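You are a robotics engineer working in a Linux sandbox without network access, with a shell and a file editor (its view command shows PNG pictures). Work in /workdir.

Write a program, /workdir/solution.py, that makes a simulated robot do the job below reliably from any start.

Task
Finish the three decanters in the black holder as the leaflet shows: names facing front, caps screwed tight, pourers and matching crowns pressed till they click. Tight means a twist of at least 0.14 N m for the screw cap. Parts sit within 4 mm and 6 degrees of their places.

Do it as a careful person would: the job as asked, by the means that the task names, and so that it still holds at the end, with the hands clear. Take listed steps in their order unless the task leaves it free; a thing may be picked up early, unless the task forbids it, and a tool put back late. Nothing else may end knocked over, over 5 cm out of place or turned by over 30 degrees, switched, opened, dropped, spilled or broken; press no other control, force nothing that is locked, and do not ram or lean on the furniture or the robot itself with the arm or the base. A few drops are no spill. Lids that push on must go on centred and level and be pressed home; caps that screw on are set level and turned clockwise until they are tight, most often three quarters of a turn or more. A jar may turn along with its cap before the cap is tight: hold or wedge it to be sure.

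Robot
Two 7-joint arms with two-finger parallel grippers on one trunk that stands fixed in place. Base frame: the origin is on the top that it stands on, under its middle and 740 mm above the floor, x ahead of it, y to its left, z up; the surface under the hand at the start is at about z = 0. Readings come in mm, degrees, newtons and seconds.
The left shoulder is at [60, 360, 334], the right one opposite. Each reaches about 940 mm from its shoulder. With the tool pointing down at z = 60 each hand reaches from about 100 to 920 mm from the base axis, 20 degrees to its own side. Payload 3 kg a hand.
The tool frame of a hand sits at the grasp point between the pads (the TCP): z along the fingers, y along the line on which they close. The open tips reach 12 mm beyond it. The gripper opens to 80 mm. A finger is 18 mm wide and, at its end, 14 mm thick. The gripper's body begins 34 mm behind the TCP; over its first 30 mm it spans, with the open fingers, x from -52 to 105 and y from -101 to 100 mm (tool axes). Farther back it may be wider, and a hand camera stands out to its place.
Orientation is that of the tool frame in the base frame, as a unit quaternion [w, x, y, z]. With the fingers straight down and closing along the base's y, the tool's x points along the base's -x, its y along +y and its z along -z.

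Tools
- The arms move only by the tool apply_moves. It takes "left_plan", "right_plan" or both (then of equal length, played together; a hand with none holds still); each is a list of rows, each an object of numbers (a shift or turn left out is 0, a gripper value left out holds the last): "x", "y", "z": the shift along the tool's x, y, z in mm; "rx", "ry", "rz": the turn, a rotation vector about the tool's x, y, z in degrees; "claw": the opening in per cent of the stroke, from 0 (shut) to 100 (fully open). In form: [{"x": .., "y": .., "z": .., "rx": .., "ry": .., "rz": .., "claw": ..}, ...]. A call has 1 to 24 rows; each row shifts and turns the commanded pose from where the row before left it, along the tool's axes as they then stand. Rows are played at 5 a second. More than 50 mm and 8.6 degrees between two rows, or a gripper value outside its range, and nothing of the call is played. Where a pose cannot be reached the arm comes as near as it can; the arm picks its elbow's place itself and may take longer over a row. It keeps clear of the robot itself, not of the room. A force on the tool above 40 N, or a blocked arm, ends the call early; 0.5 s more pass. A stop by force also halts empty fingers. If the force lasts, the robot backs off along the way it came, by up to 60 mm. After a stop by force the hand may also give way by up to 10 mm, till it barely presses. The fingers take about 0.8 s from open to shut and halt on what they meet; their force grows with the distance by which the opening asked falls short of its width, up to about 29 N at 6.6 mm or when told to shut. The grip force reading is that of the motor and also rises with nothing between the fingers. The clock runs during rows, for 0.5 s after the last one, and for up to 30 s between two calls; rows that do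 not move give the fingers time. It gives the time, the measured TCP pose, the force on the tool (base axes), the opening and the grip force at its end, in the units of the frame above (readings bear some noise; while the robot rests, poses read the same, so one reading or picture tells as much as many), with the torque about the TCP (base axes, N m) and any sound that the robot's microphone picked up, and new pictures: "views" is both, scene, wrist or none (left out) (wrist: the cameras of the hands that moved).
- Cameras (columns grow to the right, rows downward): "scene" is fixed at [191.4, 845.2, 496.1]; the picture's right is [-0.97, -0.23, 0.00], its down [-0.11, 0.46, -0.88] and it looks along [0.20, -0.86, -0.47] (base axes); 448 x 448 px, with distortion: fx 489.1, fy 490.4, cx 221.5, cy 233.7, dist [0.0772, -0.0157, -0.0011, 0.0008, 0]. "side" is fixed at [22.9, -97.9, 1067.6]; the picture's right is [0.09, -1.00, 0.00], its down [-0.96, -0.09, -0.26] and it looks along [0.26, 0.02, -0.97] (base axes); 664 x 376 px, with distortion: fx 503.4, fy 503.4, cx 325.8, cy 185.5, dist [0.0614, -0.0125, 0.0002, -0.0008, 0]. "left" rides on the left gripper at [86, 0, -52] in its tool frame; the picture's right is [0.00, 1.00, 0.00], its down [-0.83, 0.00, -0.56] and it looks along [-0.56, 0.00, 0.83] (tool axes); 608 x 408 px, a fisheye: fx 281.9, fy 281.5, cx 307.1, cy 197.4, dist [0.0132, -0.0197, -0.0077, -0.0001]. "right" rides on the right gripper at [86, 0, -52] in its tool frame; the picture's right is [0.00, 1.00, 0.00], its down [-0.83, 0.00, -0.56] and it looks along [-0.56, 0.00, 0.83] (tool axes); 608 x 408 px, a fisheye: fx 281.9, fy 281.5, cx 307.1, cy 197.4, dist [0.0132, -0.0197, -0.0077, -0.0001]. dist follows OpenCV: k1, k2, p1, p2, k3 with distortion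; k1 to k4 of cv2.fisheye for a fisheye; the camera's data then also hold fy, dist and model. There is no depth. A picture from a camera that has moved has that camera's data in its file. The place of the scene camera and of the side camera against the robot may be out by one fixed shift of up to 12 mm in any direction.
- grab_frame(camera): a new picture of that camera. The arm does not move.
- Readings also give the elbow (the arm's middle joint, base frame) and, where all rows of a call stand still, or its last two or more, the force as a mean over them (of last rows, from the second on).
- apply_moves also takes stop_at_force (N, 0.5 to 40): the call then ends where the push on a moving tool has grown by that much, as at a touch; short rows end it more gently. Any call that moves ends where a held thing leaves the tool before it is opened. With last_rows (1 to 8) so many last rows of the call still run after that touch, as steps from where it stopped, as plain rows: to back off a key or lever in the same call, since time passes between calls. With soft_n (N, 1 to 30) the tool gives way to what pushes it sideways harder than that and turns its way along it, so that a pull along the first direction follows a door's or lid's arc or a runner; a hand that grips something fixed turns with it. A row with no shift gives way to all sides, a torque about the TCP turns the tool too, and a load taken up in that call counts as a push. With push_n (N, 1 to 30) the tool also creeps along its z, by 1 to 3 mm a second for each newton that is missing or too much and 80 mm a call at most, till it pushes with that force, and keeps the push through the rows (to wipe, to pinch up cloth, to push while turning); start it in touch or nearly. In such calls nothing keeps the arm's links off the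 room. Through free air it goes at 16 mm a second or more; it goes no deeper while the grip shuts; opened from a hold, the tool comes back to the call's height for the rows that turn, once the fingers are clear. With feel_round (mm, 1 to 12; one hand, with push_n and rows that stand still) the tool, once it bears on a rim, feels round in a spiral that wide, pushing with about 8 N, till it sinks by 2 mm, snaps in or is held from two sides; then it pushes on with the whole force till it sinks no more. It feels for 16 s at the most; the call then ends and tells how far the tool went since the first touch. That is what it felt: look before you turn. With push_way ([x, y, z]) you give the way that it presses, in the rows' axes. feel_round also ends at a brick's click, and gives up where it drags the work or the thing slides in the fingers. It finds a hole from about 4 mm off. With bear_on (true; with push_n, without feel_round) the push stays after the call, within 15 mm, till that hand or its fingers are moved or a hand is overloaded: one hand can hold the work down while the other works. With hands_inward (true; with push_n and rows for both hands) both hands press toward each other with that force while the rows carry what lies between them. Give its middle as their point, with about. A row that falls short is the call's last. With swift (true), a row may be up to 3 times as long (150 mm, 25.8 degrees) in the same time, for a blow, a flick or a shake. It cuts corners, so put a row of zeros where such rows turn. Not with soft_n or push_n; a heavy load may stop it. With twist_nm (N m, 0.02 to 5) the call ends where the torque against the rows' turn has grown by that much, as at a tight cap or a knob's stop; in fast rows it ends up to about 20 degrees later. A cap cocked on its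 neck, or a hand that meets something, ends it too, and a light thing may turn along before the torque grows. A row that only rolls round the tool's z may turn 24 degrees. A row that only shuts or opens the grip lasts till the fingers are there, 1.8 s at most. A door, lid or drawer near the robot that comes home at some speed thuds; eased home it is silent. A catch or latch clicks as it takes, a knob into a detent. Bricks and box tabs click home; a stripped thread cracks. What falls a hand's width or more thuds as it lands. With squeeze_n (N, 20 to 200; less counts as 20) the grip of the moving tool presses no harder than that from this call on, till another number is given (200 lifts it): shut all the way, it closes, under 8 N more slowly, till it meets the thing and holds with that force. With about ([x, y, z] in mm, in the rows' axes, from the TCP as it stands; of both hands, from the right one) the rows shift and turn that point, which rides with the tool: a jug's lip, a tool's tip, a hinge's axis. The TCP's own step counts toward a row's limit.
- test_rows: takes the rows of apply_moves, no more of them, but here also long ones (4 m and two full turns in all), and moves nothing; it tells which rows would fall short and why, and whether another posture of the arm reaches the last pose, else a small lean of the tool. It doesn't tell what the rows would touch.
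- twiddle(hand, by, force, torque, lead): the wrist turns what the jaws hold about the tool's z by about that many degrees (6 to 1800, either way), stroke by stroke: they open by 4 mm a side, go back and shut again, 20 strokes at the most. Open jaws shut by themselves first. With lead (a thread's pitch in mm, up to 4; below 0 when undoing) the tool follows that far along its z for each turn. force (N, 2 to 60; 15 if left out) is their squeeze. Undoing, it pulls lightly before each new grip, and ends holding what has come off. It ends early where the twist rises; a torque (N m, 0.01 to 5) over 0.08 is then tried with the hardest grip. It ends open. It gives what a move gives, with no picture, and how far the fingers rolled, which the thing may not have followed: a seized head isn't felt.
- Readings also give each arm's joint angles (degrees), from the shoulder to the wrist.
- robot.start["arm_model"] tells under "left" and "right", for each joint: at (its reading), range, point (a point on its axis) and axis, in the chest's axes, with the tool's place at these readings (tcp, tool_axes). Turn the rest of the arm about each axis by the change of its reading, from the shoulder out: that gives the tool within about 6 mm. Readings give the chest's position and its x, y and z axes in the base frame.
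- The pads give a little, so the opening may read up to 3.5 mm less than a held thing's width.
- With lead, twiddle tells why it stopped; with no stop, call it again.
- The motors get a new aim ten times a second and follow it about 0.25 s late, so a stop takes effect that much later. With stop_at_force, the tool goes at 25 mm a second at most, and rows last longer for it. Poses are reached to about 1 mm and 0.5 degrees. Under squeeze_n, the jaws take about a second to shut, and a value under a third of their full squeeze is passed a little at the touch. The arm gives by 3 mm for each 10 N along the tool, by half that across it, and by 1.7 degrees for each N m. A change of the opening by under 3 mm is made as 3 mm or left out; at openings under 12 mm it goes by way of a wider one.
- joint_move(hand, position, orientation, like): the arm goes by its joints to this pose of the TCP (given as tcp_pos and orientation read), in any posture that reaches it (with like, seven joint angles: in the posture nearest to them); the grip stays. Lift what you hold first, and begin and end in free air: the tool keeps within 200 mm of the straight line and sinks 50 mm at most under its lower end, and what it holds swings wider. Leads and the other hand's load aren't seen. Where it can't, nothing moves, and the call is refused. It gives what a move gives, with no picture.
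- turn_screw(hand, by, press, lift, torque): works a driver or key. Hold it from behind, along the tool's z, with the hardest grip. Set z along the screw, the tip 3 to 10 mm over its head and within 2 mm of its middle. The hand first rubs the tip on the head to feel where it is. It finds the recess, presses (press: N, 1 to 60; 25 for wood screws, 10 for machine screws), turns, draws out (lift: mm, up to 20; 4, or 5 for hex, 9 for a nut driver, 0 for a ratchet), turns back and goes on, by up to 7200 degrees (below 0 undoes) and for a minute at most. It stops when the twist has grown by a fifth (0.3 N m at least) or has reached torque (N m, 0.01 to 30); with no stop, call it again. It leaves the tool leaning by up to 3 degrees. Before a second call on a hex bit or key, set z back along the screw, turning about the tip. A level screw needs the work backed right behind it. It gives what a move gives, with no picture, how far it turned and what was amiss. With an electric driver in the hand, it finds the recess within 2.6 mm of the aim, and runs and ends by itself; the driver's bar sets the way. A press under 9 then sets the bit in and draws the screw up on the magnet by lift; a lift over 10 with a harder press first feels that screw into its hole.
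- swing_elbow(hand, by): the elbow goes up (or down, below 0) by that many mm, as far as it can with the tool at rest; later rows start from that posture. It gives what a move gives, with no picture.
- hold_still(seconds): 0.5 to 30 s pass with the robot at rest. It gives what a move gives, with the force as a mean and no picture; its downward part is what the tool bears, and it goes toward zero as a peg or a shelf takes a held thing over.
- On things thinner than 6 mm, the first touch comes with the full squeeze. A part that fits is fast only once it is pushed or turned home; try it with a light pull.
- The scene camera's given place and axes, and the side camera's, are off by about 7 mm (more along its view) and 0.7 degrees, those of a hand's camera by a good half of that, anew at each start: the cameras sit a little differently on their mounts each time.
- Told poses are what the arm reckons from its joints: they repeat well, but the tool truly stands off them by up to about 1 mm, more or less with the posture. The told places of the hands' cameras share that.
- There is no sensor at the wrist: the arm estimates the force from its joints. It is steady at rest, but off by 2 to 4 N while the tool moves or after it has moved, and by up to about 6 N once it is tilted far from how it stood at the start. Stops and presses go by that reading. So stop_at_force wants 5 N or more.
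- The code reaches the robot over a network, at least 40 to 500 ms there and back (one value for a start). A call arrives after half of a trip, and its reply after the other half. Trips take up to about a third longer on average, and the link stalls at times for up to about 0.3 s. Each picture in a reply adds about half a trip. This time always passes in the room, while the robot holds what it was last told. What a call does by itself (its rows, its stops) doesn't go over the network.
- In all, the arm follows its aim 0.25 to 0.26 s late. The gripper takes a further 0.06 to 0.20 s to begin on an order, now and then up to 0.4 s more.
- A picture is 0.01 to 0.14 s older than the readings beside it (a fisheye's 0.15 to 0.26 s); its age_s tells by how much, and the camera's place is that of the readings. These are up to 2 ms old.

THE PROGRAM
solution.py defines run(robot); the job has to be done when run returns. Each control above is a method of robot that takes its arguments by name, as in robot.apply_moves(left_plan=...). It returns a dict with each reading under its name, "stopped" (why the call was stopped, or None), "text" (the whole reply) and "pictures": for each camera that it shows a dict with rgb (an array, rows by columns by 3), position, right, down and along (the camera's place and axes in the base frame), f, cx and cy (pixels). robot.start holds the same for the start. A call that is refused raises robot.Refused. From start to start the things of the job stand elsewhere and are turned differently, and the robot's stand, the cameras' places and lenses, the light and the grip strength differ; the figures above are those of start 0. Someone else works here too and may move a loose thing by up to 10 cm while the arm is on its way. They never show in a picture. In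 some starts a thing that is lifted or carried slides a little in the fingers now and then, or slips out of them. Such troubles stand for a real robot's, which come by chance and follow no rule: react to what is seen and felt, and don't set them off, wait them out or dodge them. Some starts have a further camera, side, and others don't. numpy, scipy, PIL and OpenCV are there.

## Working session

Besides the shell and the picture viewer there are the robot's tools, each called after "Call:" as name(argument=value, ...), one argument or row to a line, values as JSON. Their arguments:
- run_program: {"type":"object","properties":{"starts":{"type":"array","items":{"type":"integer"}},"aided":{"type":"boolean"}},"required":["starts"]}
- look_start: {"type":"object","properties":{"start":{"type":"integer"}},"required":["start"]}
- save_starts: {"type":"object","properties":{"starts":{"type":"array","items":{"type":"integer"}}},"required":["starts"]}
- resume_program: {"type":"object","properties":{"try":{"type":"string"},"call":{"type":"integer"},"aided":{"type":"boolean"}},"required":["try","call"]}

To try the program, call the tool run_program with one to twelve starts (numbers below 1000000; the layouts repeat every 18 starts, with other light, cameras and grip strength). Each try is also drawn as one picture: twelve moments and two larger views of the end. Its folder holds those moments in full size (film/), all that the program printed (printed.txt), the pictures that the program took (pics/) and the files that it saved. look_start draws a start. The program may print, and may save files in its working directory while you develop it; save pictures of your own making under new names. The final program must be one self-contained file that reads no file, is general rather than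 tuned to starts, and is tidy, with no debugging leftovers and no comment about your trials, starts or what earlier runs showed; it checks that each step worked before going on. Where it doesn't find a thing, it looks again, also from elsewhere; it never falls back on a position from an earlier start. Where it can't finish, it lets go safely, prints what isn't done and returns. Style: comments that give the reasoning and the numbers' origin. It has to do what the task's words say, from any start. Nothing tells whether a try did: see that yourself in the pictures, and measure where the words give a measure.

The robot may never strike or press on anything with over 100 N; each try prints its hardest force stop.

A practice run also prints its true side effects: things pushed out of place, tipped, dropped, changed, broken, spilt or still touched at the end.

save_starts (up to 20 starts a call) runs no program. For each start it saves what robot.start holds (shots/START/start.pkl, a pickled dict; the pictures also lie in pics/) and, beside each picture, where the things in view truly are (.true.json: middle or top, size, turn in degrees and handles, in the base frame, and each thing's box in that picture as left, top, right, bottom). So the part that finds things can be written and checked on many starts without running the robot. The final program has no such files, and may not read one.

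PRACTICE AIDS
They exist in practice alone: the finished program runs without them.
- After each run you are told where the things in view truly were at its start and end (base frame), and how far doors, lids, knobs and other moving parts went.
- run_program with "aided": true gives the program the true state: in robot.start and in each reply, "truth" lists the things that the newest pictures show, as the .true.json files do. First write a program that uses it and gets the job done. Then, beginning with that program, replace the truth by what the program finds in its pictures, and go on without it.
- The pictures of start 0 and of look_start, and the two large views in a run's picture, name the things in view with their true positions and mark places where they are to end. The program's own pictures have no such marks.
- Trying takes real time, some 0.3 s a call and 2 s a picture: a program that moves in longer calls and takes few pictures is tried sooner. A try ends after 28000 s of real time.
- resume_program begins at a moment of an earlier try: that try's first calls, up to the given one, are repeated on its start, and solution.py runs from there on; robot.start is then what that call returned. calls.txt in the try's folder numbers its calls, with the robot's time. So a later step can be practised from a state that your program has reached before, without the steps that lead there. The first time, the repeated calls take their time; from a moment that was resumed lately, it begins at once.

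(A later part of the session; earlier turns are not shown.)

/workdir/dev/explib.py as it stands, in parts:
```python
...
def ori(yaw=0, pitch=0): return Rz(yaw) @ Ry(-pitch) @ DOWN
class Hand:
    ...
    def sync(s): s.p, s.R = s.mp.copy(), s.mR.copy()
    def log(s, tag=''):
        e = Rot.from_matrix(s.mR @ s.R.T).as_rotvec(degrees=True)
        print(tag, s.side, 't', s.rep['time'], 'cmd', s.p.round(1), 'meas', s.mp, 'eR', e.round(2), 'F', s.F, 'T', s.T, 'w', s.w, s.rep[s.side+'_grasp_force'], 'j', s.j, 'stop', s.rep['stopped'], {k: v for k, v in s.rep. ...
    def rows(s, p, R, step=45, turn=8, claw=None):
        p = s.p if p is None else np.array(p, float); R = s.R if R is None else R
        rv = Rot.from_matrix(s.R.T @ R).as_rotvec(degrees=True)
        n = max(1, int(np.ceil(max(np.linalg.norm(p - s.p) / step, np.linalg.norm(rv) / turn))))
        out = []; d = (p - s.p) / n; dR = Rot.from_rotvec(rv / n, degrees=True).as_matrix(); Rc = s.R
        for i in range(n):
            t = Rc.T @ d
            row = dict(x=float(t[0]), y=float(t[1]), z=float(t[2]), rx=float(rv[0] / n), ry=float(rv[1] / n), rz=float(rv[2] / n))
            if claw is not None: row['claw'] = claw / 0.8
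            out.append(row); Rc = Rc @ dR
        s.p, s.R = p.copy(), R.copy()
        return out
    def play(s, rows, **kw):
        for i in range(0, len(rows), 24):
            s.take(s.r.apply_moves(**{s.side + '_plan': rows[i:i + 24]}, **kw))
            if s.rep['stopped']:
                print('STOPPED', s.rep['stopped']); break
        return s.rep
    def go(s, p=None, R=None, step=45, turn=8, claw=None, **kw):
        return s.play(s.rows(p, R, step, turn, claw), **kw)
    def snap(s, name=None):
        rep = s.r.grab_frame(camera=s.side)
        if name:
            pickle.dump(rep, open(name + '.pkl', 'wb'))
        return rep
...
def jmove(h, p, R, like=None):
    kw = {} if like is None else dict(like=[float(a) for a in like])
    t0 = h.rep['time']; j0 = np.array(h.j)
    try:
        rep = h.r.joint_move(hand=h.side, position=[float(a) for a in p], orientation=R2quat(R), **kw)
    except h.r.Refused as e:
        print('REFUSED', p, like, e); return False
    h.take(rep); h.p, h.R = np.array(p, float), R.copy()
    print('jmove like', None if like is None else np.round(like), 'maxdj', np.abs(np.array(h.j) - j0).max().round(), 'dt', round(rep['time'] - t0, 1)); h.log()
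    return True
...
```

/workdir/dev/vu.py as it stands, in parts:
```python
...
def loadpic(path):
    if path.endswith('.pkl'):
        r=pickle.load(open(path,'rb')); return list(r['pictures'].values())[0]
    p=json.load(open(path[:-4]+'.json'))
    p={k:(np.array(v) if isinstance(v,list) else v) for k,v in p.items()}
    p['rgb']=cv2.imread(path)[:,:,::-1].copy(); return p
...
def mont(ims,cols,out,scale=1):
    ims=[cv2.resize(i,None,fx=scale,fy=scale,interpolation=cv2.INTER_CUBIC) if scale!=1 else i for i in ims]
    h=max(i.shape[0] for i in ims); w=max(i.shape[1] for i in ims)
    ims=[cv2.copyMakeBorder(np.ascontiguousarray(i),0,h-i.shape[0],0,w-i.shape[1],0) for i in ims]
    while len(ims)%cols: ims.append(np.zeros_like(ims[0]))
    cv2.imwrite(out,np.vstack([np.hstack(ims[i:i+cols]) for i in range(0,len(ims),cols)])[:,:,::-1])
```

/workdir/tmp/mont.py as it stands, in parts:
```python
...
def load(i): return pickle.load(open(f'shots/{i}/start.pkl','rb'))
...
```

View /workdir/tmp/a.png

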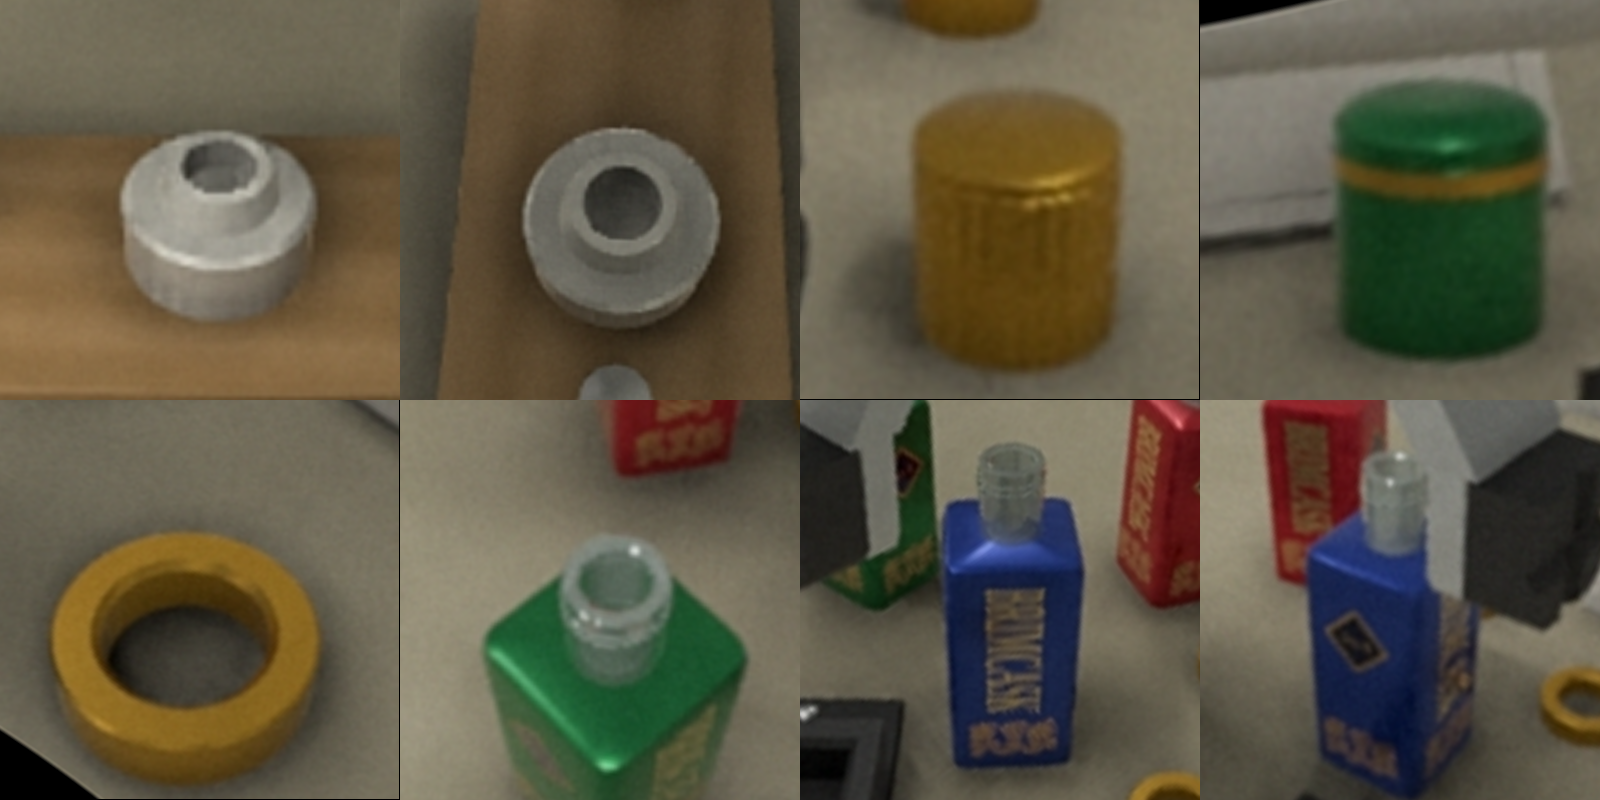

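View /workdir/tmp/b.png

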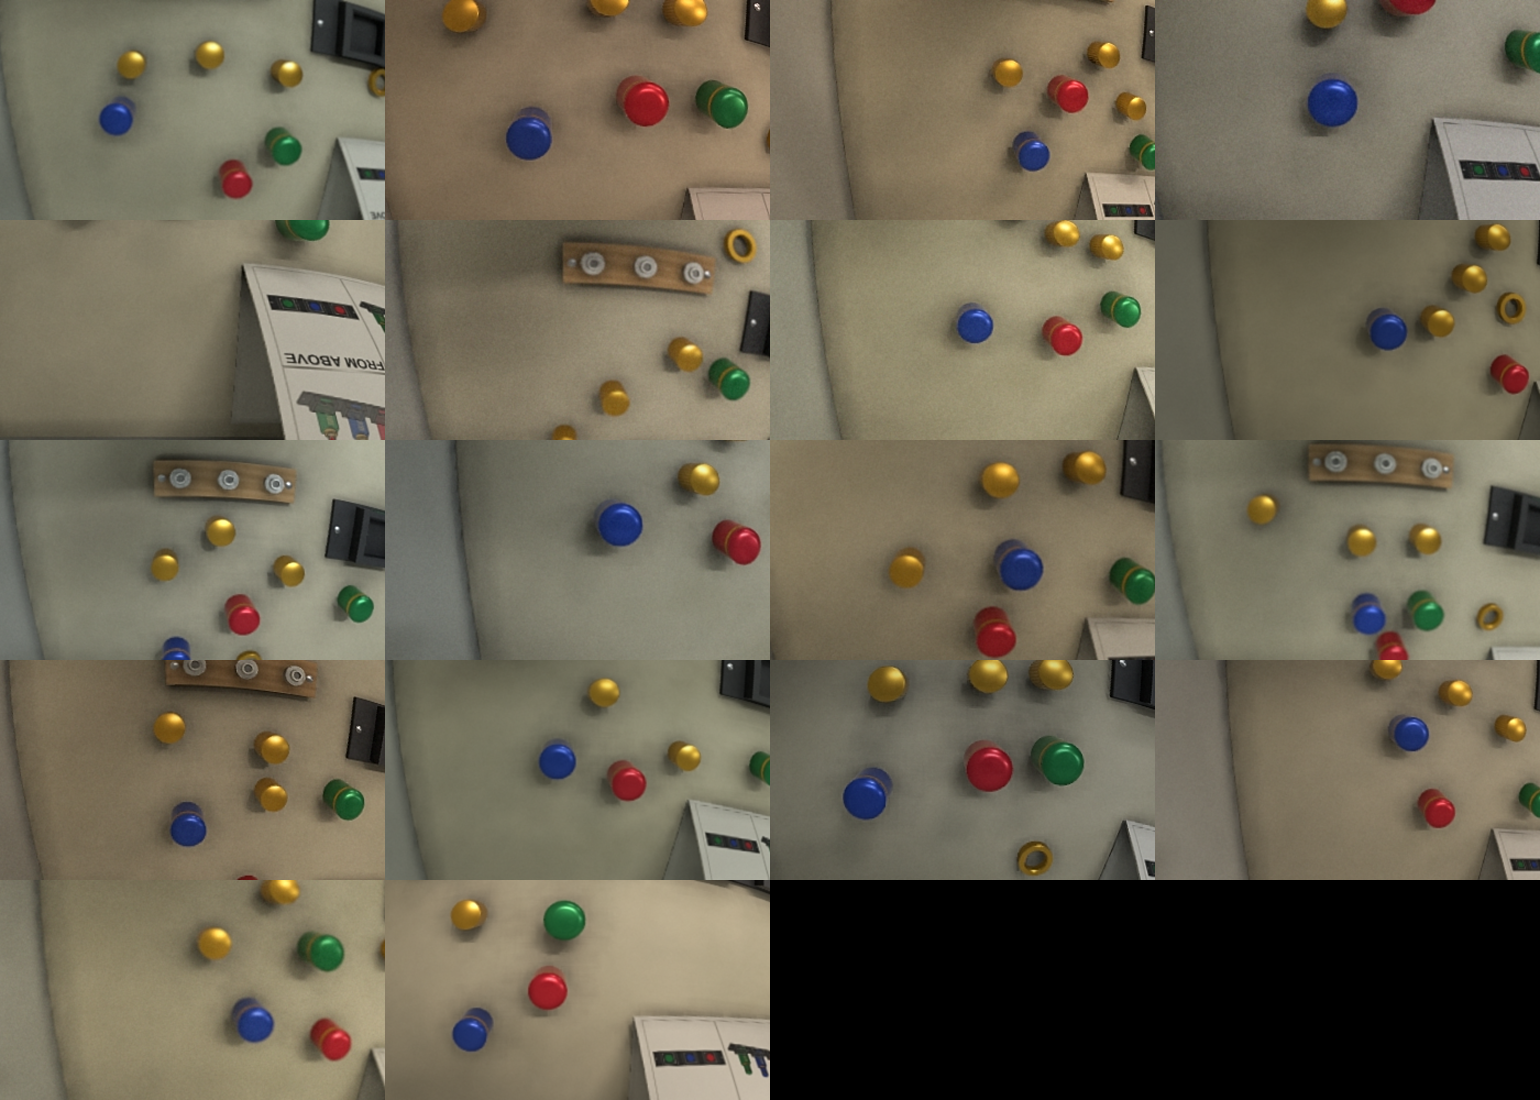

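```bash
cd /workdir; cat > dev/fit0.py <<'E'
import numpy as np, cv2, pickle
from scipy.spatial.transform import Rotation as Rot
from scipy.optimize import least_squares
from scipy import ndimage
TONE = dict(dark=(-1/3, -1/3, -1/3), red=(1, -.5, -.5), green=(-.5, 1, -.5), blue=(-.5, -.5, 1), gold=(.6, .4, -1), wood=(1,0,-1), pale=(-0.7,0,1), bright=(1/3,1/3,1/3))
class View:
    def __init__(s, pic, mount):
        s.pic = pic; s.mount = mount
        s.axes0 = np.array([pic['right'], pic['down'], pic['along']], float); s.at0 = np.array(pic['position'], float)
        rgb = pic['rgb'].astype(np.float32)
        mid = rgb[20:250, 120:490].reshape(-1, 3); mid = mid[mid.sum(1) > 180]
        ch = np.median(mid / mid.sum(1, keepdims=True), 0)
        s.rgb = rgb / (ch * np.median(mid.sum(1))).astype(np.float32)
    def pose(s, mount=None):
        m = s.mount if mount is None else mount
        return s.at0 + m[:3] @ s.axes0, Rot.from_rotvec(m[3:], degrees=True).as_matrix().T @ s.axes0
    def project(s, X, mount=None):
        at, axes = s.pose(mount); p = s.pic; k = p['dist']
        d = (X - at) @ axes.T
        r = np.hypot(d[..., 0], d[..., 1]) + 1e-9; t = np.arctan2(r, d[..., 2]); t2 = np.minimum(t * t, 1.6)
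        g = t * (1 + t2 * (k[0] + t2 * (k[1] + t2 * (k[2] + t2 * k[3])))) / r
        return d[..., :2] * g[..., None] * [p['f'], p['fy']] + [p['cx'], p['cy']]
    def tone(s, t): return cv2.GaussianBlur(s.rgb @ np.float32(TONE[t]), (0, 0), 0.6)
def ring(r, z, n=48):
    a = np.arange(n) * 2 * np.pi / n
    return np.stack([r * np.cos(a), r * np.sin(a), 0 * a + z], 1)
def lathe(*prof): return np.vstack([ring(r, z) for r, z in prof])
def slab(hx, hy, z, r, y=0):
    a = np.radians([0, 30, 60, 90]); q = np.stack([hx - r + r * np.cos(a), hy - r + r * np.sin(a), 0 * a + z], 1)
    return np.vstack([q * [sx, sy, 1] for sx in (1, -1) for sy in (1, -1)]) + [0, y, 0]
def outline(view, clouds, gap=3.0, hide=()):
    at, _ = view.pose()
    X = np.vstack(clouds); ax = X.mean(0) - at; dist = np.linalg.norm(ax); ax /= dist
    u = np.cross(ax, [0.31, 0.57, 0.76]); u /= np.linalg.norm(u); B = np.array([u, np.cross(ax, u), ax])
    def flat(P):
        d = (P - at) @ B.T; return (d[:, :2] / np.maximum(d[:, 2:], 1) * view.pic['f']).astype(np.float32)
    hulls = []; off = 0
    for c in list(clouds) + list(hide):
        f = flat(c); h = cv2.convexHull(f, returnPoints=False)[:, 0]; hulls.append((f[h], h + off)); off += len(c)
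    I, J, T = [], [], []
    for k in range(len(clouds)):
        f, h = hulls[k]; seg = np.linalg.norm(np.roll(f, -1, 0) - f, axis=1); cum = np.r_[0, np.cumsum(seg)]
        sp = np.linspace(0, cum[-1], int(np.clip(cum[-1] / gap, 16, 250)), endpoint=False); e = np.searchsorted(cum, sp, 'right') - 1
        t = (sp - cum[e]) / seg[e]; i, j = h[e], np.roll(h, -1)[e]
        pf = flat(X[i] * (1 - t[:, None]) + X[j] * t[:, None]); ok = np.ones(len(t), bool)
        for m, (g, _) in enumerate(hulls):
            if m != k:
                d = np.roll(g, -1, 0) - g; n = np.stack([d[:, 1], -d[:, 0]], 1) / (np.linalg.norm(d, axis=1)[:, None] + 1e-9)
                ok &= (pf @ n.T - (g * n).sum(1)).max(1) > 2
        I += list(i[ok]); J += list(j[ok]); T += list(t[ok])
    return np.array(I, int), np.array(J, int), np.array(T)[:, None]
def edges(view, X, ijt, F, reach):
    i, j, t = ijt; P = X[i] * (1 - t) + X[j] * t; d = X[j] - X[i]; d /= np.linalg.norm(d, axis=1)[:, None]
    uv = view.project(P); tg = view.project(P + 0.1 * d) - uv; tg /= np.linalg.norm(tg, axis=1)[:, None]
    n = np.stack([tg[:, 1], -tg[:, 0]], 1)
    s = np.arange(-reach - 2, reach + 2.01, 0.5)
    g = uv[:, None, None] + s[None, :, None, None] * n[:, None, None] + np.array([-1, 0, 1])[None, None, :, None] * tg[:, None, None]
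    prof = ndimage.map_coordinates(F, [g[..., 1], g[..., 0]], order=1, mode='nearest').mean(2)
    fall = -ndimage.gaussian_filter1d(prof, 1.2, axis=1, order=1, mode='nearest')
    k = np.argmax((fall * np.exp(-0.3 * (s / reach) ** 2))[:, 4:-4], 1) + 4; r = np.arange(len(k))
    a, b, c = fall[r, k - 1], fall[r, k], fall[r, k + 1]
    off = s[k] + 0.5 * np.clip(0.5 * (a - c) / np.minimum(a - 2 * b + c, -1e-6), -1, 1)
    H, W = F.shape; p = view.pic
    ok = (uv[:, 0] > 6) & (uv[:, 0] < W - 7) & (uv[:, 1] > 6) & (uv[:, 1] < H - 7) & (np.hypot(uv[:, 0] - p['cx'], uv[:, 1] - p['cy']) < 285)
    ok &= (b > 0.025) & (b >= a) & (b >= c)
    return ok, uv + off[:, None] * n, n, b
def fingers(view, w=80):
    A = np.array([[0, 1, 0], [-0.8273, 0, -0.5618], [-0.5618, 0, 0.8273]]); R = view.axes0.T @ A; p = view.at0 - R @ [86, 0, -52]
    out = []
    for sg in (1, -1):
        out.append(np.array([[x, sg * (w / 2 + y), z] for x in (-14, 14) for y, z in ((-4, 16), (19, 16), (-4, -14), (20, -40), (45, -40))]) @ R.T + p)
    return out
def place(c, x, y, yaw=0, z=0): return c @ Rot.from_euler('z', yaw, degrees=True).as_matrix().T + [x, y, z]
def solve(items, par, free, prior={}, reaches=(12, 8, 5, 3, 2, 2), verbose=True):
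    """items: (view, side, shape(par)->clouds, tone)"""
    names = list(free)
    def unpack(v): q = dict(par); q.update(zip(names, v)); return q
    def mnt(q, side): return np.array([q[f'{side}{i}'] for i in range(6)])
    v = np.array([par[n] for n in names], float); Fs = [it[0].tone(it[3]) for it in items]
    for reach in reaches:
        q = unpack(v); obs = []
        for (view, side, shape, tone), F in zip(items, Fs):
            view.mount = mnt(q, side); cl = shape(q); ijt = outline(view, cl, hide=fingers(view) + (shape.hide(q) if hasattr(shape, 'hide') else []))
            if len(ijt[0]) == 0: obs.append(None); continue
            ok, e, n, b = edges(view, np.vstack(cl), ijt, F, reach); obs.append(([a[ok] for a in ijt], e[ok], n[ok]))
        def res(v, split=False):
            q = unpack(v); out = []; cache = {}
            for (view, side, shape, tone), o in zip(items, obs):
                if o is None: out.append(np.zeros(0)); continue
                (i, j, t), e, n = o
                if shape not in cache: cache[shape] = np.vstack(shape(q))
                X = cache[shape]
                out.append(((view.project(X[i] * (1 - t) + X[j] * t, mnt(q, side)) - e) * n).sum(1) + q.get('bias', 0))
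            if split: return out
            return np.concatenate(out + [[(q[k] - par[k]) / s for k, s in prior.items() if k in names]])
        r = least_squares(res, v, loss='cauchy', f_scale=max(0.35, reach / 6), max_nfev=12); v = r.x
    q = unpack(v); rs = res(v, True)
    if verbose:
        print({k: round(float(q[k]), 2) for k in names}); print(' n', [len(a) for a in rs], 'mad', [round(float(np.median(np.abs(a))), 2) if len(a) else None for a in rs])
    return q, obs, rs
def draw(view, o, r, scale=3, pad=15):
    e = o[1]; lo = np.maximum(e.min(0).astype(int) - pad, 0); hi = e.max(0).astype(int) + pad
    im = cv2.resize(view.pic['rgb'][lo[1]:hi[1], lo[0]:hi[0]], None, fx=scale, fy=scale, interpolation=cv2.INTER_CUBIC)
    for p, n, x in zip(e, o[2], r):
        a = (p - lo + .5) * scale; b = (p + n * x * 4 - lo + .5) * scale
        cv2.line(im, tuple(a.astype(int)), tuple(b.astype(int)), (255, 0, 255) if abs(x) > .6 else (0, 255, 255))
    return im[::-1, ::-1]
E
cat > tmp/f1.py <<'E'
import sys; sys.path.insert(0,'dev')
from fit0 import *; from vu import loadpic, mont
def holder(q):
    cl=[np.vstack([slab(q['px'],q['py'],0,q['pr']),slab(q['px'],q['py'],q['ph'],q['pr'])])]
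    for k in (-1,0,1): cl.append(np.vstack([slab(q['bw'],q['bw'],z,0.3,k*q['pitch']) for z in (q['ph'],q['bh'])]))
    return [place(c,q['x'],q['y'],q['yaw'],q['z']) for c in cl]
par=dict(x=290,y=57,yaw=0,z=0,px=42,py=186,pr=2,ph=6,bw=40,bh=30,pitch=110,bias=0)
for s in 'LR':
    for i in range(6): par[f'{s}{i}']=0
b='runs/004_start4/'
items=[(View(loadpic(b+f'cl{i}.pkl'),np.zeros(6)),'L',holder,'dark') for i in range(14)]+[(View(loadpic(b+f'cr{i}.pkl'),np.zeros(6)),'R',holder,'dark') for i in range(7)]
M=[f'{s}{i}' for s in 'LR' for i in range(6)]
q,obs,rs=solve(items,par,['x','y','yaw']+M,reaches=(14,10,6))
q,obs,rs=solve(items,q,['x','y','yaw','px','py','ph','bw','bh','pitch']+M,reaches=(6,4,3))
q,obs,rs=solve(items,q,['x','y','yaw','z','px','py','ph','bw','bh','pitch','bias']+M,reaches=(3,2,2))
pickle.dump(q,open('tmp/q4.pkl','wb'))
mont([draw(items[i][0],obs[i],rs[i],2) for i in (0,2,3,4,9,18)],2,'tmp/a.png')
E
time python3 tmp/f1.py
```

```text
{'x': 295.74, 'y': 59.39, 'yaw': -0.3, 'L0': 6.48, 'L1': 4.56, 'L2': 3.15, 'L3': -0.69, 'L4': -0.16, 'L5': 0.44, 'R0': 0.99, 'R1': 3.73, 'R2': -2.14, 'R3': 0.15, 'R4': 0.16, 'R5': 0.18}
 n [240, 163, 252, 246, 57, 240, 56, 239, 234, 284, 240, 233, 219, 282, 252, 158, 255, 78, 248, 256, 245] mad [0.28, 0.95, 0.74, 0.23, 0.49, 0.9, 0.3, 0.21, 0.27, 0.68, 0.61, 0.68, 1.3, 0.69, 0.51, 0.66, 0.48, 0.81, 0.39, 0.48, 0.6]
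{'x': 295.62, 'y': 59.69, 'yaw': 0.03, 'px': 41.26, 'py': 184.03, 'ph': 7.86, 'bw': 37.96, 'bh': 30.27, 'pitch': 111.75, 'L0': 5.39, 'L1': 4.68, 'L2': 5.65, 'L3': -0.63, 'L4': 0.09, 'L5': 0.2, 'R0': 0.97, 'R1': 1.31, 'R2': -0.02, 'R3': -0.23, 'R4': 0.25, 'R5': -0.11}
 n [229, 240, 220, 229, 49, 222, 65, 236, 228, 260, 231, 194, 215, 258, 238, 203, 246, 49, 236, 238, 232] mad [0.16, 0.46, 0.28, 0.13, 0.19, 0.42, 0.2, 0.1, 0.13, 0.12, 0.11, 0.44, 0.16, 0.13, 0.14, 0.26, 0.14, 0.26, 0.41, 0.3, 0.2]
{'x': 295.7, 'y': 59.62, 'yaw': -0.0, 'z': 2.89, 'px': 41.66, 'py': 184.07, 'ph': 5.38, 'bw': 37.9, 'bh': 28.34, 'pitch': 111.53, 'bias': -0.03, 'L0': 5.46, 'L1': 5.34, 'L2': 5.4, 'L3': -0.62, 'L4': 0.06, 'L5': 0.23, 'R0': 0.93, 'R1': 1.96, 'R2': -0.26, 'R3': -0.2, 'R4': 0.23, 'R5': -0.08}
 n [221, 224, 227, 226, 45, 205, 61, 228, 225, 254, 215, 210, 196, 243, 226, 196, 228, 46, 219, 216, 238] mad [0.09, 0.15, 0.1, 0.09, 0.2, 0.6, 0.2, 0.09, 0.08, 0.1, 0.07, 0.1, 0.11, 0.11, 0.13, 0.36, 0.12, 0.31, 0.35, 0.2, 0.08]
real	0m6.361s
user	0m9.541s
sys	0m0.328s
```

View /workdir/tmp/a.png

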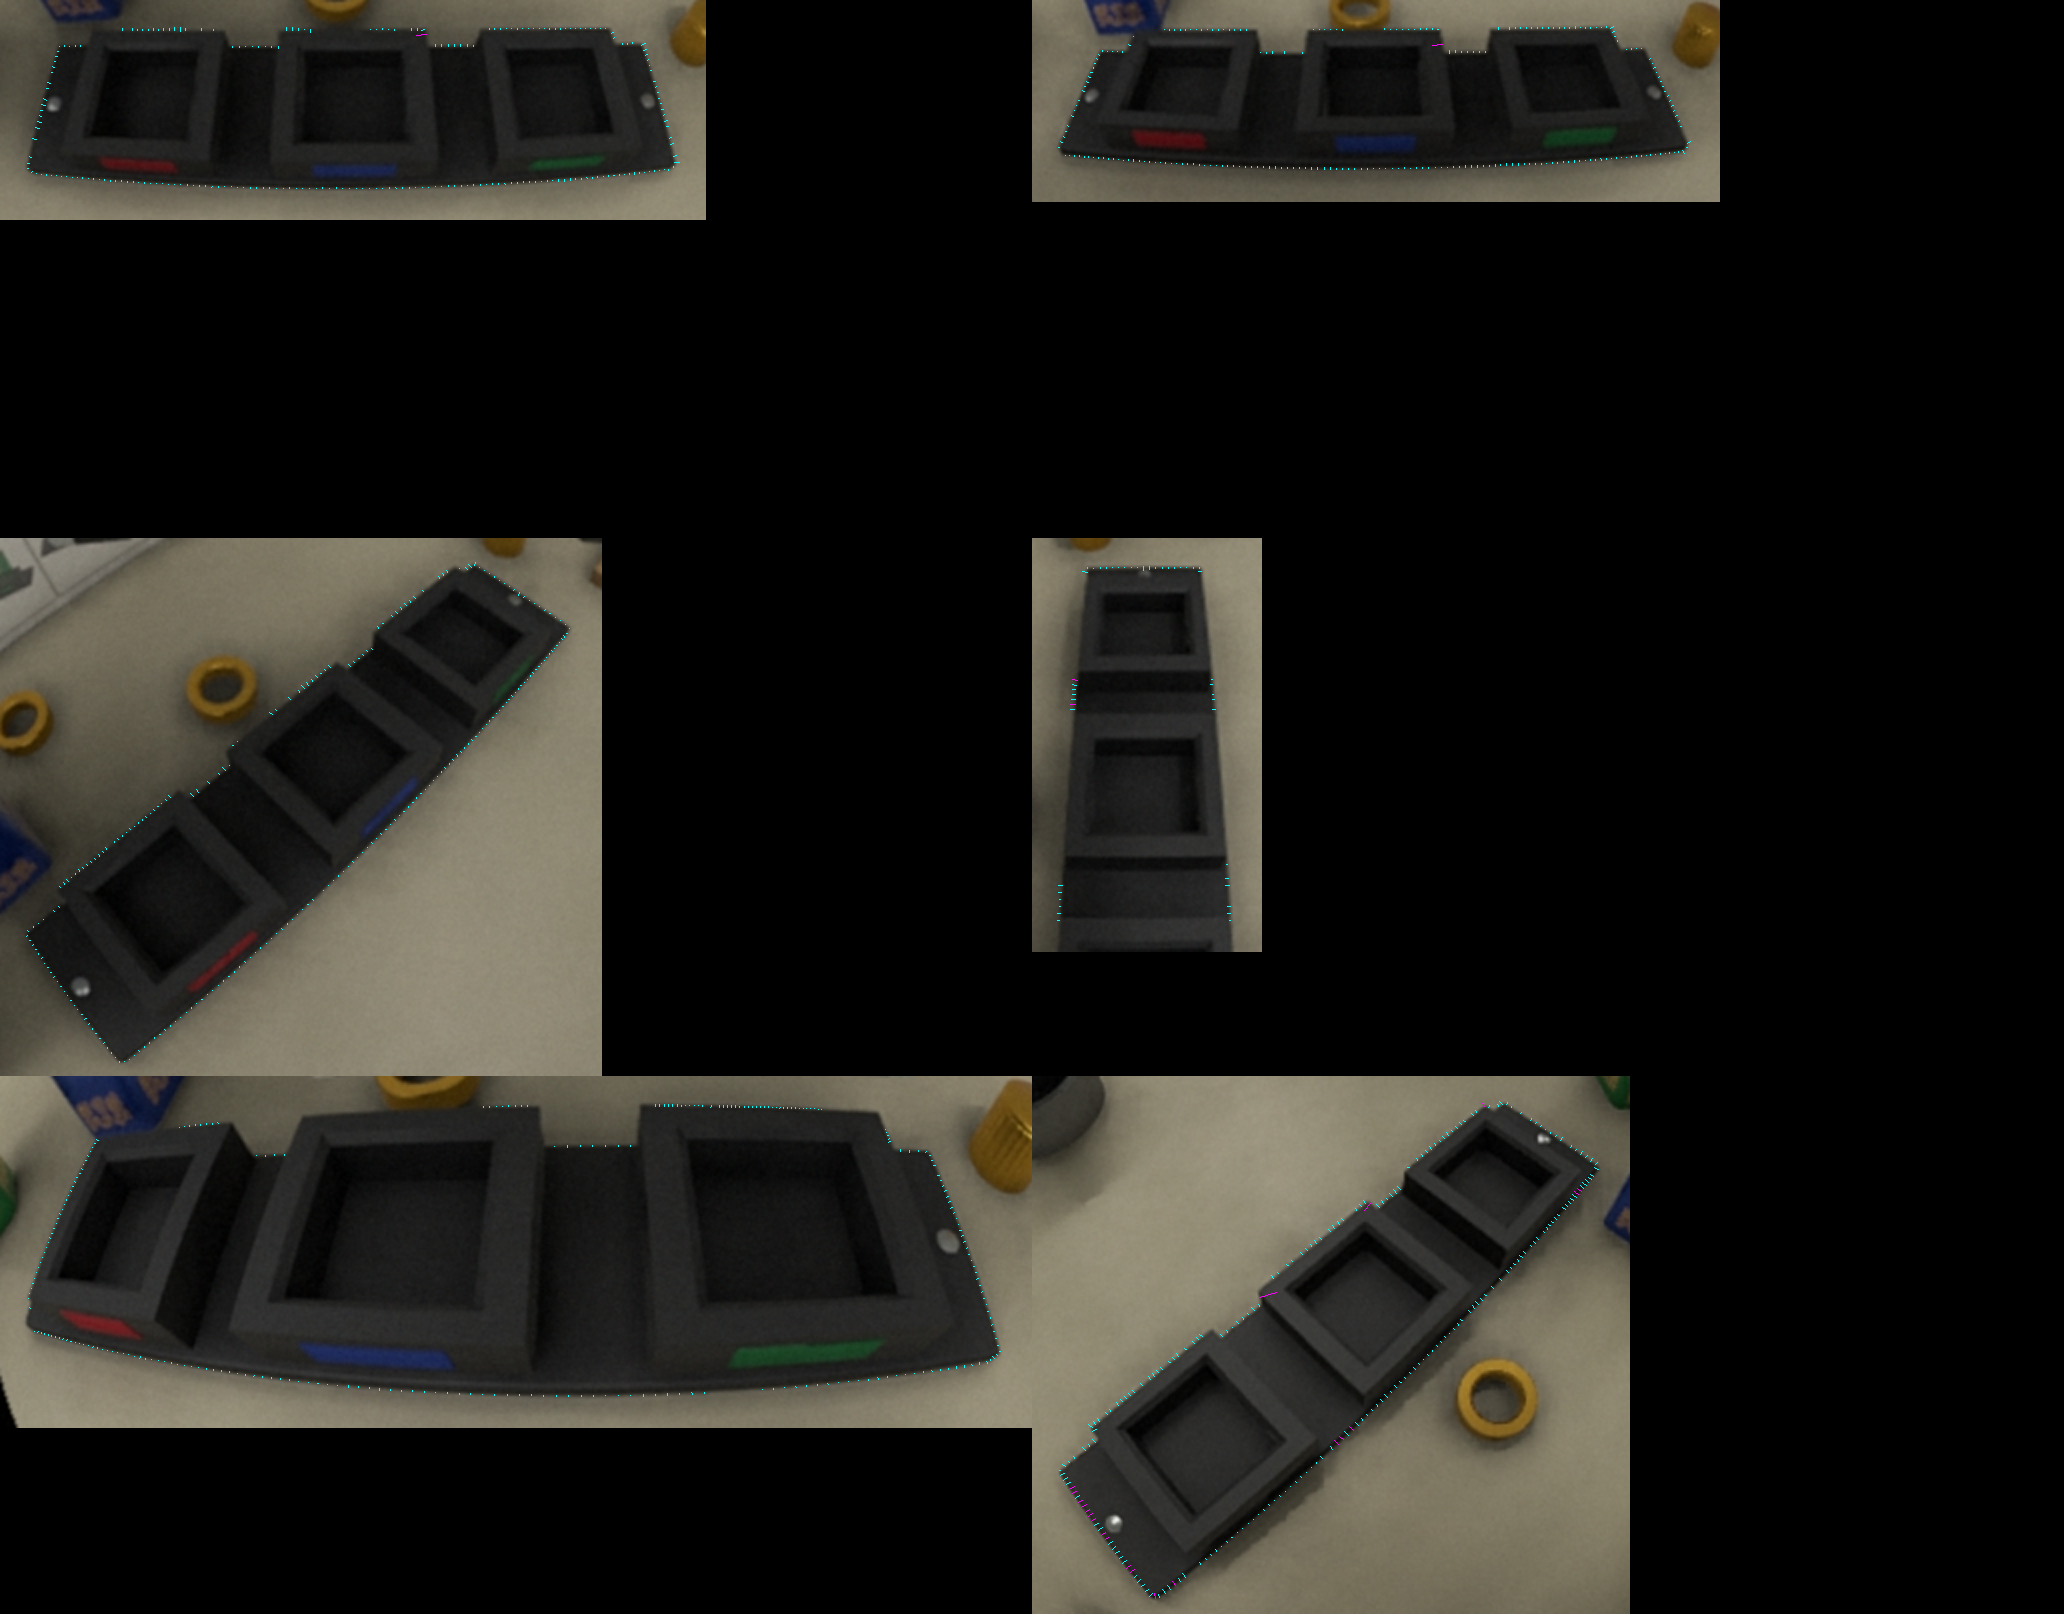

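```bash
cd /workdir; cat > tmp/f2.py <<'E'
import sys; sys.path.insert(0,'dev')
from fit0 import *; from vu import loadpic, mont
def holder(q):
    r=q['pe']
    cl=[np.vstack([slab(q['px']-r*(1-np.cos(a)),q['py']-r*(1-np.cos(a)),z,q['pr']) for a in np.radians([0,30,60,90]) for z in (r-r*np.sin(a),q['ph']-r+r*np.sin(a))])]
    for k in (-1,0,1): cl.append(np.vstack([slab(q['bw'],q['bw'],z,0.3,k*q['pitch']) for z in (q['ph'],q['bh'])]))
    return [place(c,q['x'],q['y'],q['yaw'],q['z']) for c in cl]
q=pickle.load(open('tmp/q4.pkl','rb')); q.update(z=0,pe=2,ph=8,px=42,bh=31,bias=0)
b='runs/004_start4/'; a='runs/003_start4/'
V={n:View(loadpic(b+n+'.pkl'),np.zeros(6)) for n in [f'cl{i}' for i in range(14)]+[f'cr{i}' for i in range(7)]+['po0','po90','po180','po-90']}
V.update({n:View(loadpic(a+n+'.pkl'),np.zeros(6)) for n in ['hold0','hold1','dec0','leaf5','r0','r1','r2','r3','r4']})
side=lambda n:'R' if n[:2] in('cr','po') or n[0]=='r' else 'L'
M=[f'{s}{i}' for s in 'LR' for i in range(6)]
items=[(V[n],side(n),holder,'dark') for n in V if n[0]=='c' or n[:4]=='hold']
q,obs,rs=solve(items,q,['x','y','yaw','px','py','ph','bw','bh','pitch','pe','pr','z']+M,reaches=(3,2,2))
pickle.dump(q,open('tmp/q4b.pkl','wb'))
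ims=[]
def run(name,shape,tone,names,init,free,show):
    p=dict(q); p.update(init); it=[(V[n],side(n),shape,tone) for n in names]; print(name)
    p,obs,rs=solve(it,p,free,reaches=(5,3,2,2)); ims.extend(draw(it[i][0],obs[i],rs[i],3,8) for i in show)
cyl=lambda q:[place(lathe((q['r']-q['b0'],0),(q['r'],q['b0']),(q['r'],q['h1']),(q['r']-q['b1']*.3,q['h1']+q['b1']*.7),(q['r']-q['b1'],q['h1']+q['b1']),(q['r']*.5,q['h1']+q['b1']+q['dome']*.7),(0.1,q['h1']+q['b1']+q['dome'])),q['x'],q['y'])]
run('collar',cyl,'gold',['cl0','cl1','cl3','cl4','cl5','cl6','cr1','cr2','cr3','cr4','hold0'],dict(x=379,y=69,r=21,b0=.5,h1=11,b1=1,dome=0),['x','y','r','h1'],[0,4])
run('cap',cyl,'gold',['cl0','cl3','cl4','cl5','cl9','cl10','cl11','cl12','cl13','r0','r1','po90'],dict(x=337,y=-167,r=16.5,b0=.5,h1=32,b1=2,dome=1),['x','y','r','h1','dome'],[5,7])
run('crown',cyl,'green',['cl3','cl5','cl10','cl12','cl11','po90'],dict(x=475,y=-148,r=21,b0=.5,h1=42,b1=3,dome=2),['x','y','r','h1','dome'],[2,3])
dec=lambda q:[place(np.vstack([slab(q['w']-1.5,q['w']-1.5,0,q['rc']),slab(q['w'],q['w'],2,q['rc']),slab(q['w'],q['w'],q['h1'],q['rc']),slab(q['w']-1,q['w']-1,q['h1']+2,q['rc']),ring(12,q['h2'])]),q['x'],q['y'],q['yaw'])]
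dec.hide=lambda q:[place(lathe((13,105),(13,136)),q['x'],q['y'])]
run('dec',dec,'blue',['cl0','cl1','cl2','cl3','cl8','cl9','cr0','cr2','cr3','cr4','dec0','hold1'],dict(x=385,y=235,yaw=3,w=26,rc=4,h1=100,h2=110),['x','y','yaw','w','rc','h1'],[9,10])
run('dec',dec,'green',['cl0','cl1','cl2','cl8','cr0','cr2','cr3','dec0','hold0'],dict(x=312,y=347,yaw=-39,w=26,rc=4,h1=100,h2=110),['x','y','yaw','w','rc','h1'],[7])
pou=lambda q:[place(lathe((q['r'],q['z0']),(q['r'],q['z1'])),q['x'],q['y'])]
pou.hide=lambda q:[place(lathe((7,20),(7,29)),q['x'],q['y'])]
for y in (-215,-270,-325):
  run('pourer',pou,'pale',['po0','po90','po180','po-90','r1','r2','r3'],dict(x=245,y=y,r=12,z0=14,z1=22),['x','y','r','z0','z1'],[0] if y==-270 else [])
rack=lambda q:[place(np.vstack([slab(q['a'],q['b'],z,1) for z in (0,q['h'])]),q['x'],q['y'],q['yaw'])]
run('rack',rack,'wood',['po0','po90','po180','po-90','r1','r2','r3'],dict(x=245,y=-270,yaw=0,a=20,b=80,h=14),['x','y','yaw','a','b','h'],[])
mont(ims,5,'tmp/a.png',0.8)
E
time python3 tmp/f2.py
```

```text
{'x': 295.71, 'y': 59.63, 'yaw': -0.02, 'px': 41.77, 'py': 184.27, 'ph': 7.72, 'bw': 37.89, 'bh': 29.59, 'pitch': 111.57, 'pe': 1.93, 'pr': 2.49, 'z': 1.39, 'L0': 5.47, 'L1': 5.2, 'L2': 5.55, 'L3': -0.62, 'L4': 0.05, 'L5': 0.25, 'R0': 0.89, 'R1': 1.82, 'R2': -0.21, 'R3': -0.21, 'R4': 0.24, 'R5': -0.06}
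 n [221, 228, 223, 227, 45, 209, 58, 232, 224, 250, 219, 210, 204, 234, 217, 200, 228, 46, 220, 212, 237, 181, 260] mad [0.09, 0.15, 0.09, 0.09, 0.22, 0.62, 0.14, 0.09, 0.08, 0.09, 0.08, 0.09, 0.13, 0.08, 0.13, 0.35, 0.12, 0.33, 0.33, 0.2, 0.07, 0.11, 0.1]
collar
{'x': 380.27, 'y': 68.87, 'r': 20.24, 'h1': 12.23}
 n [29, 24, 29, 27, 21, 29, 27, 21, 26, 24, 23] mad [0.15, 0.18, 0.18, 0.24, 0.62, 0.16, 0.47, 0.11, 0.15, 0.17, 0.15]
cap
{'x': 338.11, 'y': -167.63, 'r': 16.04, 'h1': 33.82, 'dome': 1.0}
 n [27, 23, 17, 8, 42, 20, 14, 28, 37, 29, 31, 0] mad [0.24, 0.42, 0.55, 0.6, 0.2, 0.22, 0.21, 0.5, 0.29, 0.16, 0.2, None]
crown
{'x': 476.28, 'y': -150.02, 'r': 19.57, 'h1': 40.94, 'dome': 2.0}
 n [25, 15, 14, 16, 4, 16] mad [0.08, 0.54, 0.51, 0.11, 0.1, 0.11]
dec
{'x': 385.71, 'y': 235.03, 'yaw': 2.94, 'w': 25.51, 'rc': 6.41, 'h1': 102.64}
 n [32, 20, 16, 42, 27, 9, 26, 35, 22, 44, 47, 33] mad [0.1, 0.14, 0.43, 0.18, 0.08, 0.61, 0.12, 0.17, 0.23, 0.21, 0.24, 0.46]
dec
{'x': 312.86, 'y': 347.87, 'yaw': -38.61, 'w': 24.76, 'rc': 3.67, 'h1': 102.54}
 n [26, 20, 58, 33, 42, 0, 29, 19, 23] mad [0.13, 0.21, 0.17, 0.1, 0.15, None, 0.18, 0.2, 0.13]
pourer
{'x': 245.71, 'y': -215.17, 'r': 11.88, 'z0': 13.69, 'z1': 22.64}
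 n [20, 9, 8, 68, 20, 25, 31] mad [0.2, 0.65, 0.18, 0.23, 0.16, 0.55, 0.27]
pourer
{'x': 245.85, 'y': -270.62, 'r': 11.69, 'z0': 13.16, 'z1': 23.55}
 n [28, 21, 16, 36, 23, 28, 39] mad [0.16, 0.96, 0.6, 0.42, 0.11, 0.32, 0.13]
pourer
{'x': 246.0, 'y': -325.94, 'r': 11.67, 'z0': 13.1, 'z1': 23.32}
 n [25, 51, 16, 20, 21, 35, 38] mad [0.52, 0.59, 0.26, 0.73, 0.34, 0.17, 0.31]
rack
{'x': 246.11, 'y': -270.61, 'yaw': 0.06, 'a': 21.85, 'b': 85.31, 'h': 13.46}
 n [101, 149, 97, 70, 105, 184, 193] mad [0.13, 0.21, 0.29, 0.56, 0.45, 0.12, 0.12]
real	0m3.593s
user	0m4.549s
sys	0m0.244s
```

View /workdir/tmp/a.png

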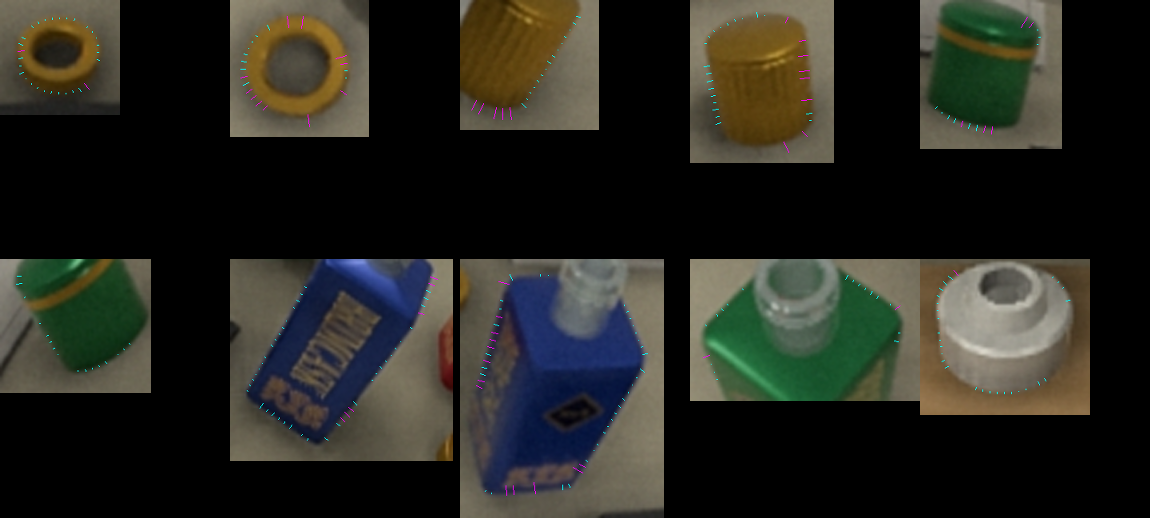

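```bash
cd /workdir; python3 - <<'E'
s=open('dev/explib.py').read()
a=s.index("        print(tag, s.side"); b=s.index("    def rows")
s=s[:a]+'''        ex = {k: v for k, v in s.rep.items() if not k.startswith(('left_', 'right_', 'chest')) and 'joints allow' not in k and k not in ('text', 'pictures', 'truth', 'time', 'stopped', 'arm_model')}
        print(tag, s.side[0], 't', s.rep['time'], 'cmd', s.p.round(1), 'at', s.mp, 'F', s.F, 'T', s.T, 'w', s.w, s.rep[s.side+'_grasp_force'], s.rep['stopped'] or '', ex or '')
'''+s[b:]
s+='''
def truth(h, name, near=None, show=True):
    T = [t for t in h.r.grab_frame(camera='side')['truth'] if t['name'] == name]
    if near is not None: T.sort(key=lambda t: np.linalg.norm(np.array(t['centre'][:2]) - near[:2]))
    if not T: print('no', name); return None
    if show: print('   TRUTH', {k: v for k, v in T[0].items() if k != 'size'})
    return T[0]
def wtruth(h, name, tag):
    rep = h.snap(tag); T = [t for t in rep['truth'] if t['name'] == name]
    T.sort(key=lambda t: np.linalg.norm(np.array(t['centre']) - h.mp))
    print('   TRUTH', tag, {k: v for k, v in T[0].items() if k != 'size'} if T else None)
    return T[0] if T else None
def grip(h, w, **kw):
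    h.play([{'claw': w / 0.8}], **kw); h.log('grip')
def dz(h, d, step=10, **kw):
    h.go(h.p + [0, 0, d], step=step, **kw); h.log('dz')
    if h.rep['stopped']: h.sync()
'''
open('dev/explib.py','w').write(s)
E
cat > dev/e3.py <<'E'
def run(robot):
    L, R = Hand(robot, 'left'), Hand(robot, 'right')
    R.go([450, -400, 520], ori(0))
    P = np.array([295.7, 59.6])
    L.go([450, 200, 330], ori(-45)); L.go([385.7, 235, 180], ori(-45), claw=60); L.go()
    t = wtruth(L, 'blue decanter', 'd0')
    L.go([t['centre'][0] + .7, t['centre'][1], 124], step=20); L.log()
    grip(L, 0); dz(L, 45); L.go(); L.log(); wtruth(L, 'blue decanter', 'd1')
    L.go([*P, 170], ori(42)); L.go(); L.log(); wtruth(L, 'blue decanter', 'd2')
    dz(L, -25, stop_at_force=6); dz(L, -25, stop_at_force=6); wtruth(L, 'blue decanter', 'd3')
    grip(L, 60); dz(L, 50); L.go(None, ori(0)); L.go(); wtruth(L, 'blue decanter', 'd4')
    # collar
    L.go([452.7, 179, 200], ori(0)); L.go([452.7, 179, 60]); L.go(); t = wtruth(L, 'neck collar', 'c0')
    L.go([t['centre'][0] + .7, t['centre'][1], 14], step=20); L.log(); grip(L, 0); dz(L, 30); dz(L, 150, 40); L.go(); wtruth(L, 'neck collar', 'c1')
    L.go([*P, 194]); L.go([*P, 165]); L.go(); wtruth(L, 'neck collar', 'c2')
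    dz(L, -45, stop_at_force=6); L.go(); L.log(); wtruth(L, 'neck collar', 'c3'); grip(L, 60); dz(L, 60, 30); wtruth(L, 'neck collar', 'c4')
    # pourer
    L.go([245.7, -215.2, 200], ori(-90)); L.go([245.7, -215.2, 60], claw=45); L.go(); wtruth(L, 'pourer', 'p0')
    L.go([245.7, -215.2, 26.5], step=20); L.log(); grip(L, 0); dz(L, 20); dz(L, 150, 40); L.go(); wtruth(L, 'pourer', 'p1')
    L.go([*P, 196], ori(0)); L.go([*P, 178]); L.go(); wtruth(L, 'pourer', 'p2')
    dz(L, -25, 5, stop_at_force=6); L.go(); L.log(); wtruth(L, 'pourer', 'p3')
    for i in range(7): dz(L, -2)
    wtruth(L, 'pourer', 'p4')
    L.sync(); grip(L, 60); dz(L, 40, 30); L.go(); wtruth(L, 'pourer', 'p5')
    # cap
    L.go([337.7, -167, 220], ori(-90)); L.go([337.7, -167, 80]); L.go(); t = wtruth(L, 'screw cap', 's0')
    L.go([t['centre'][0] + .7, t['centre'][1], 26], step=20); L.log(); grip(L, 0); dz(L, 20); dz(L, 160, 40); L.go(); wtruth(L, 'screw cap', 's1')
    L.go([*P, 206], ori(0)); L.go([*P, 194]); L.go(); wtruth(L, 'screw cap', 's2')
    dz(L, -45, 5, stop_at_force=6); L.go(); L.log(); wtruth(L, 'screw cap', 's3')
E
cat dev/explib.py dev/kin.py dev/e3.py > solution.py
```

```text
(no output)
```

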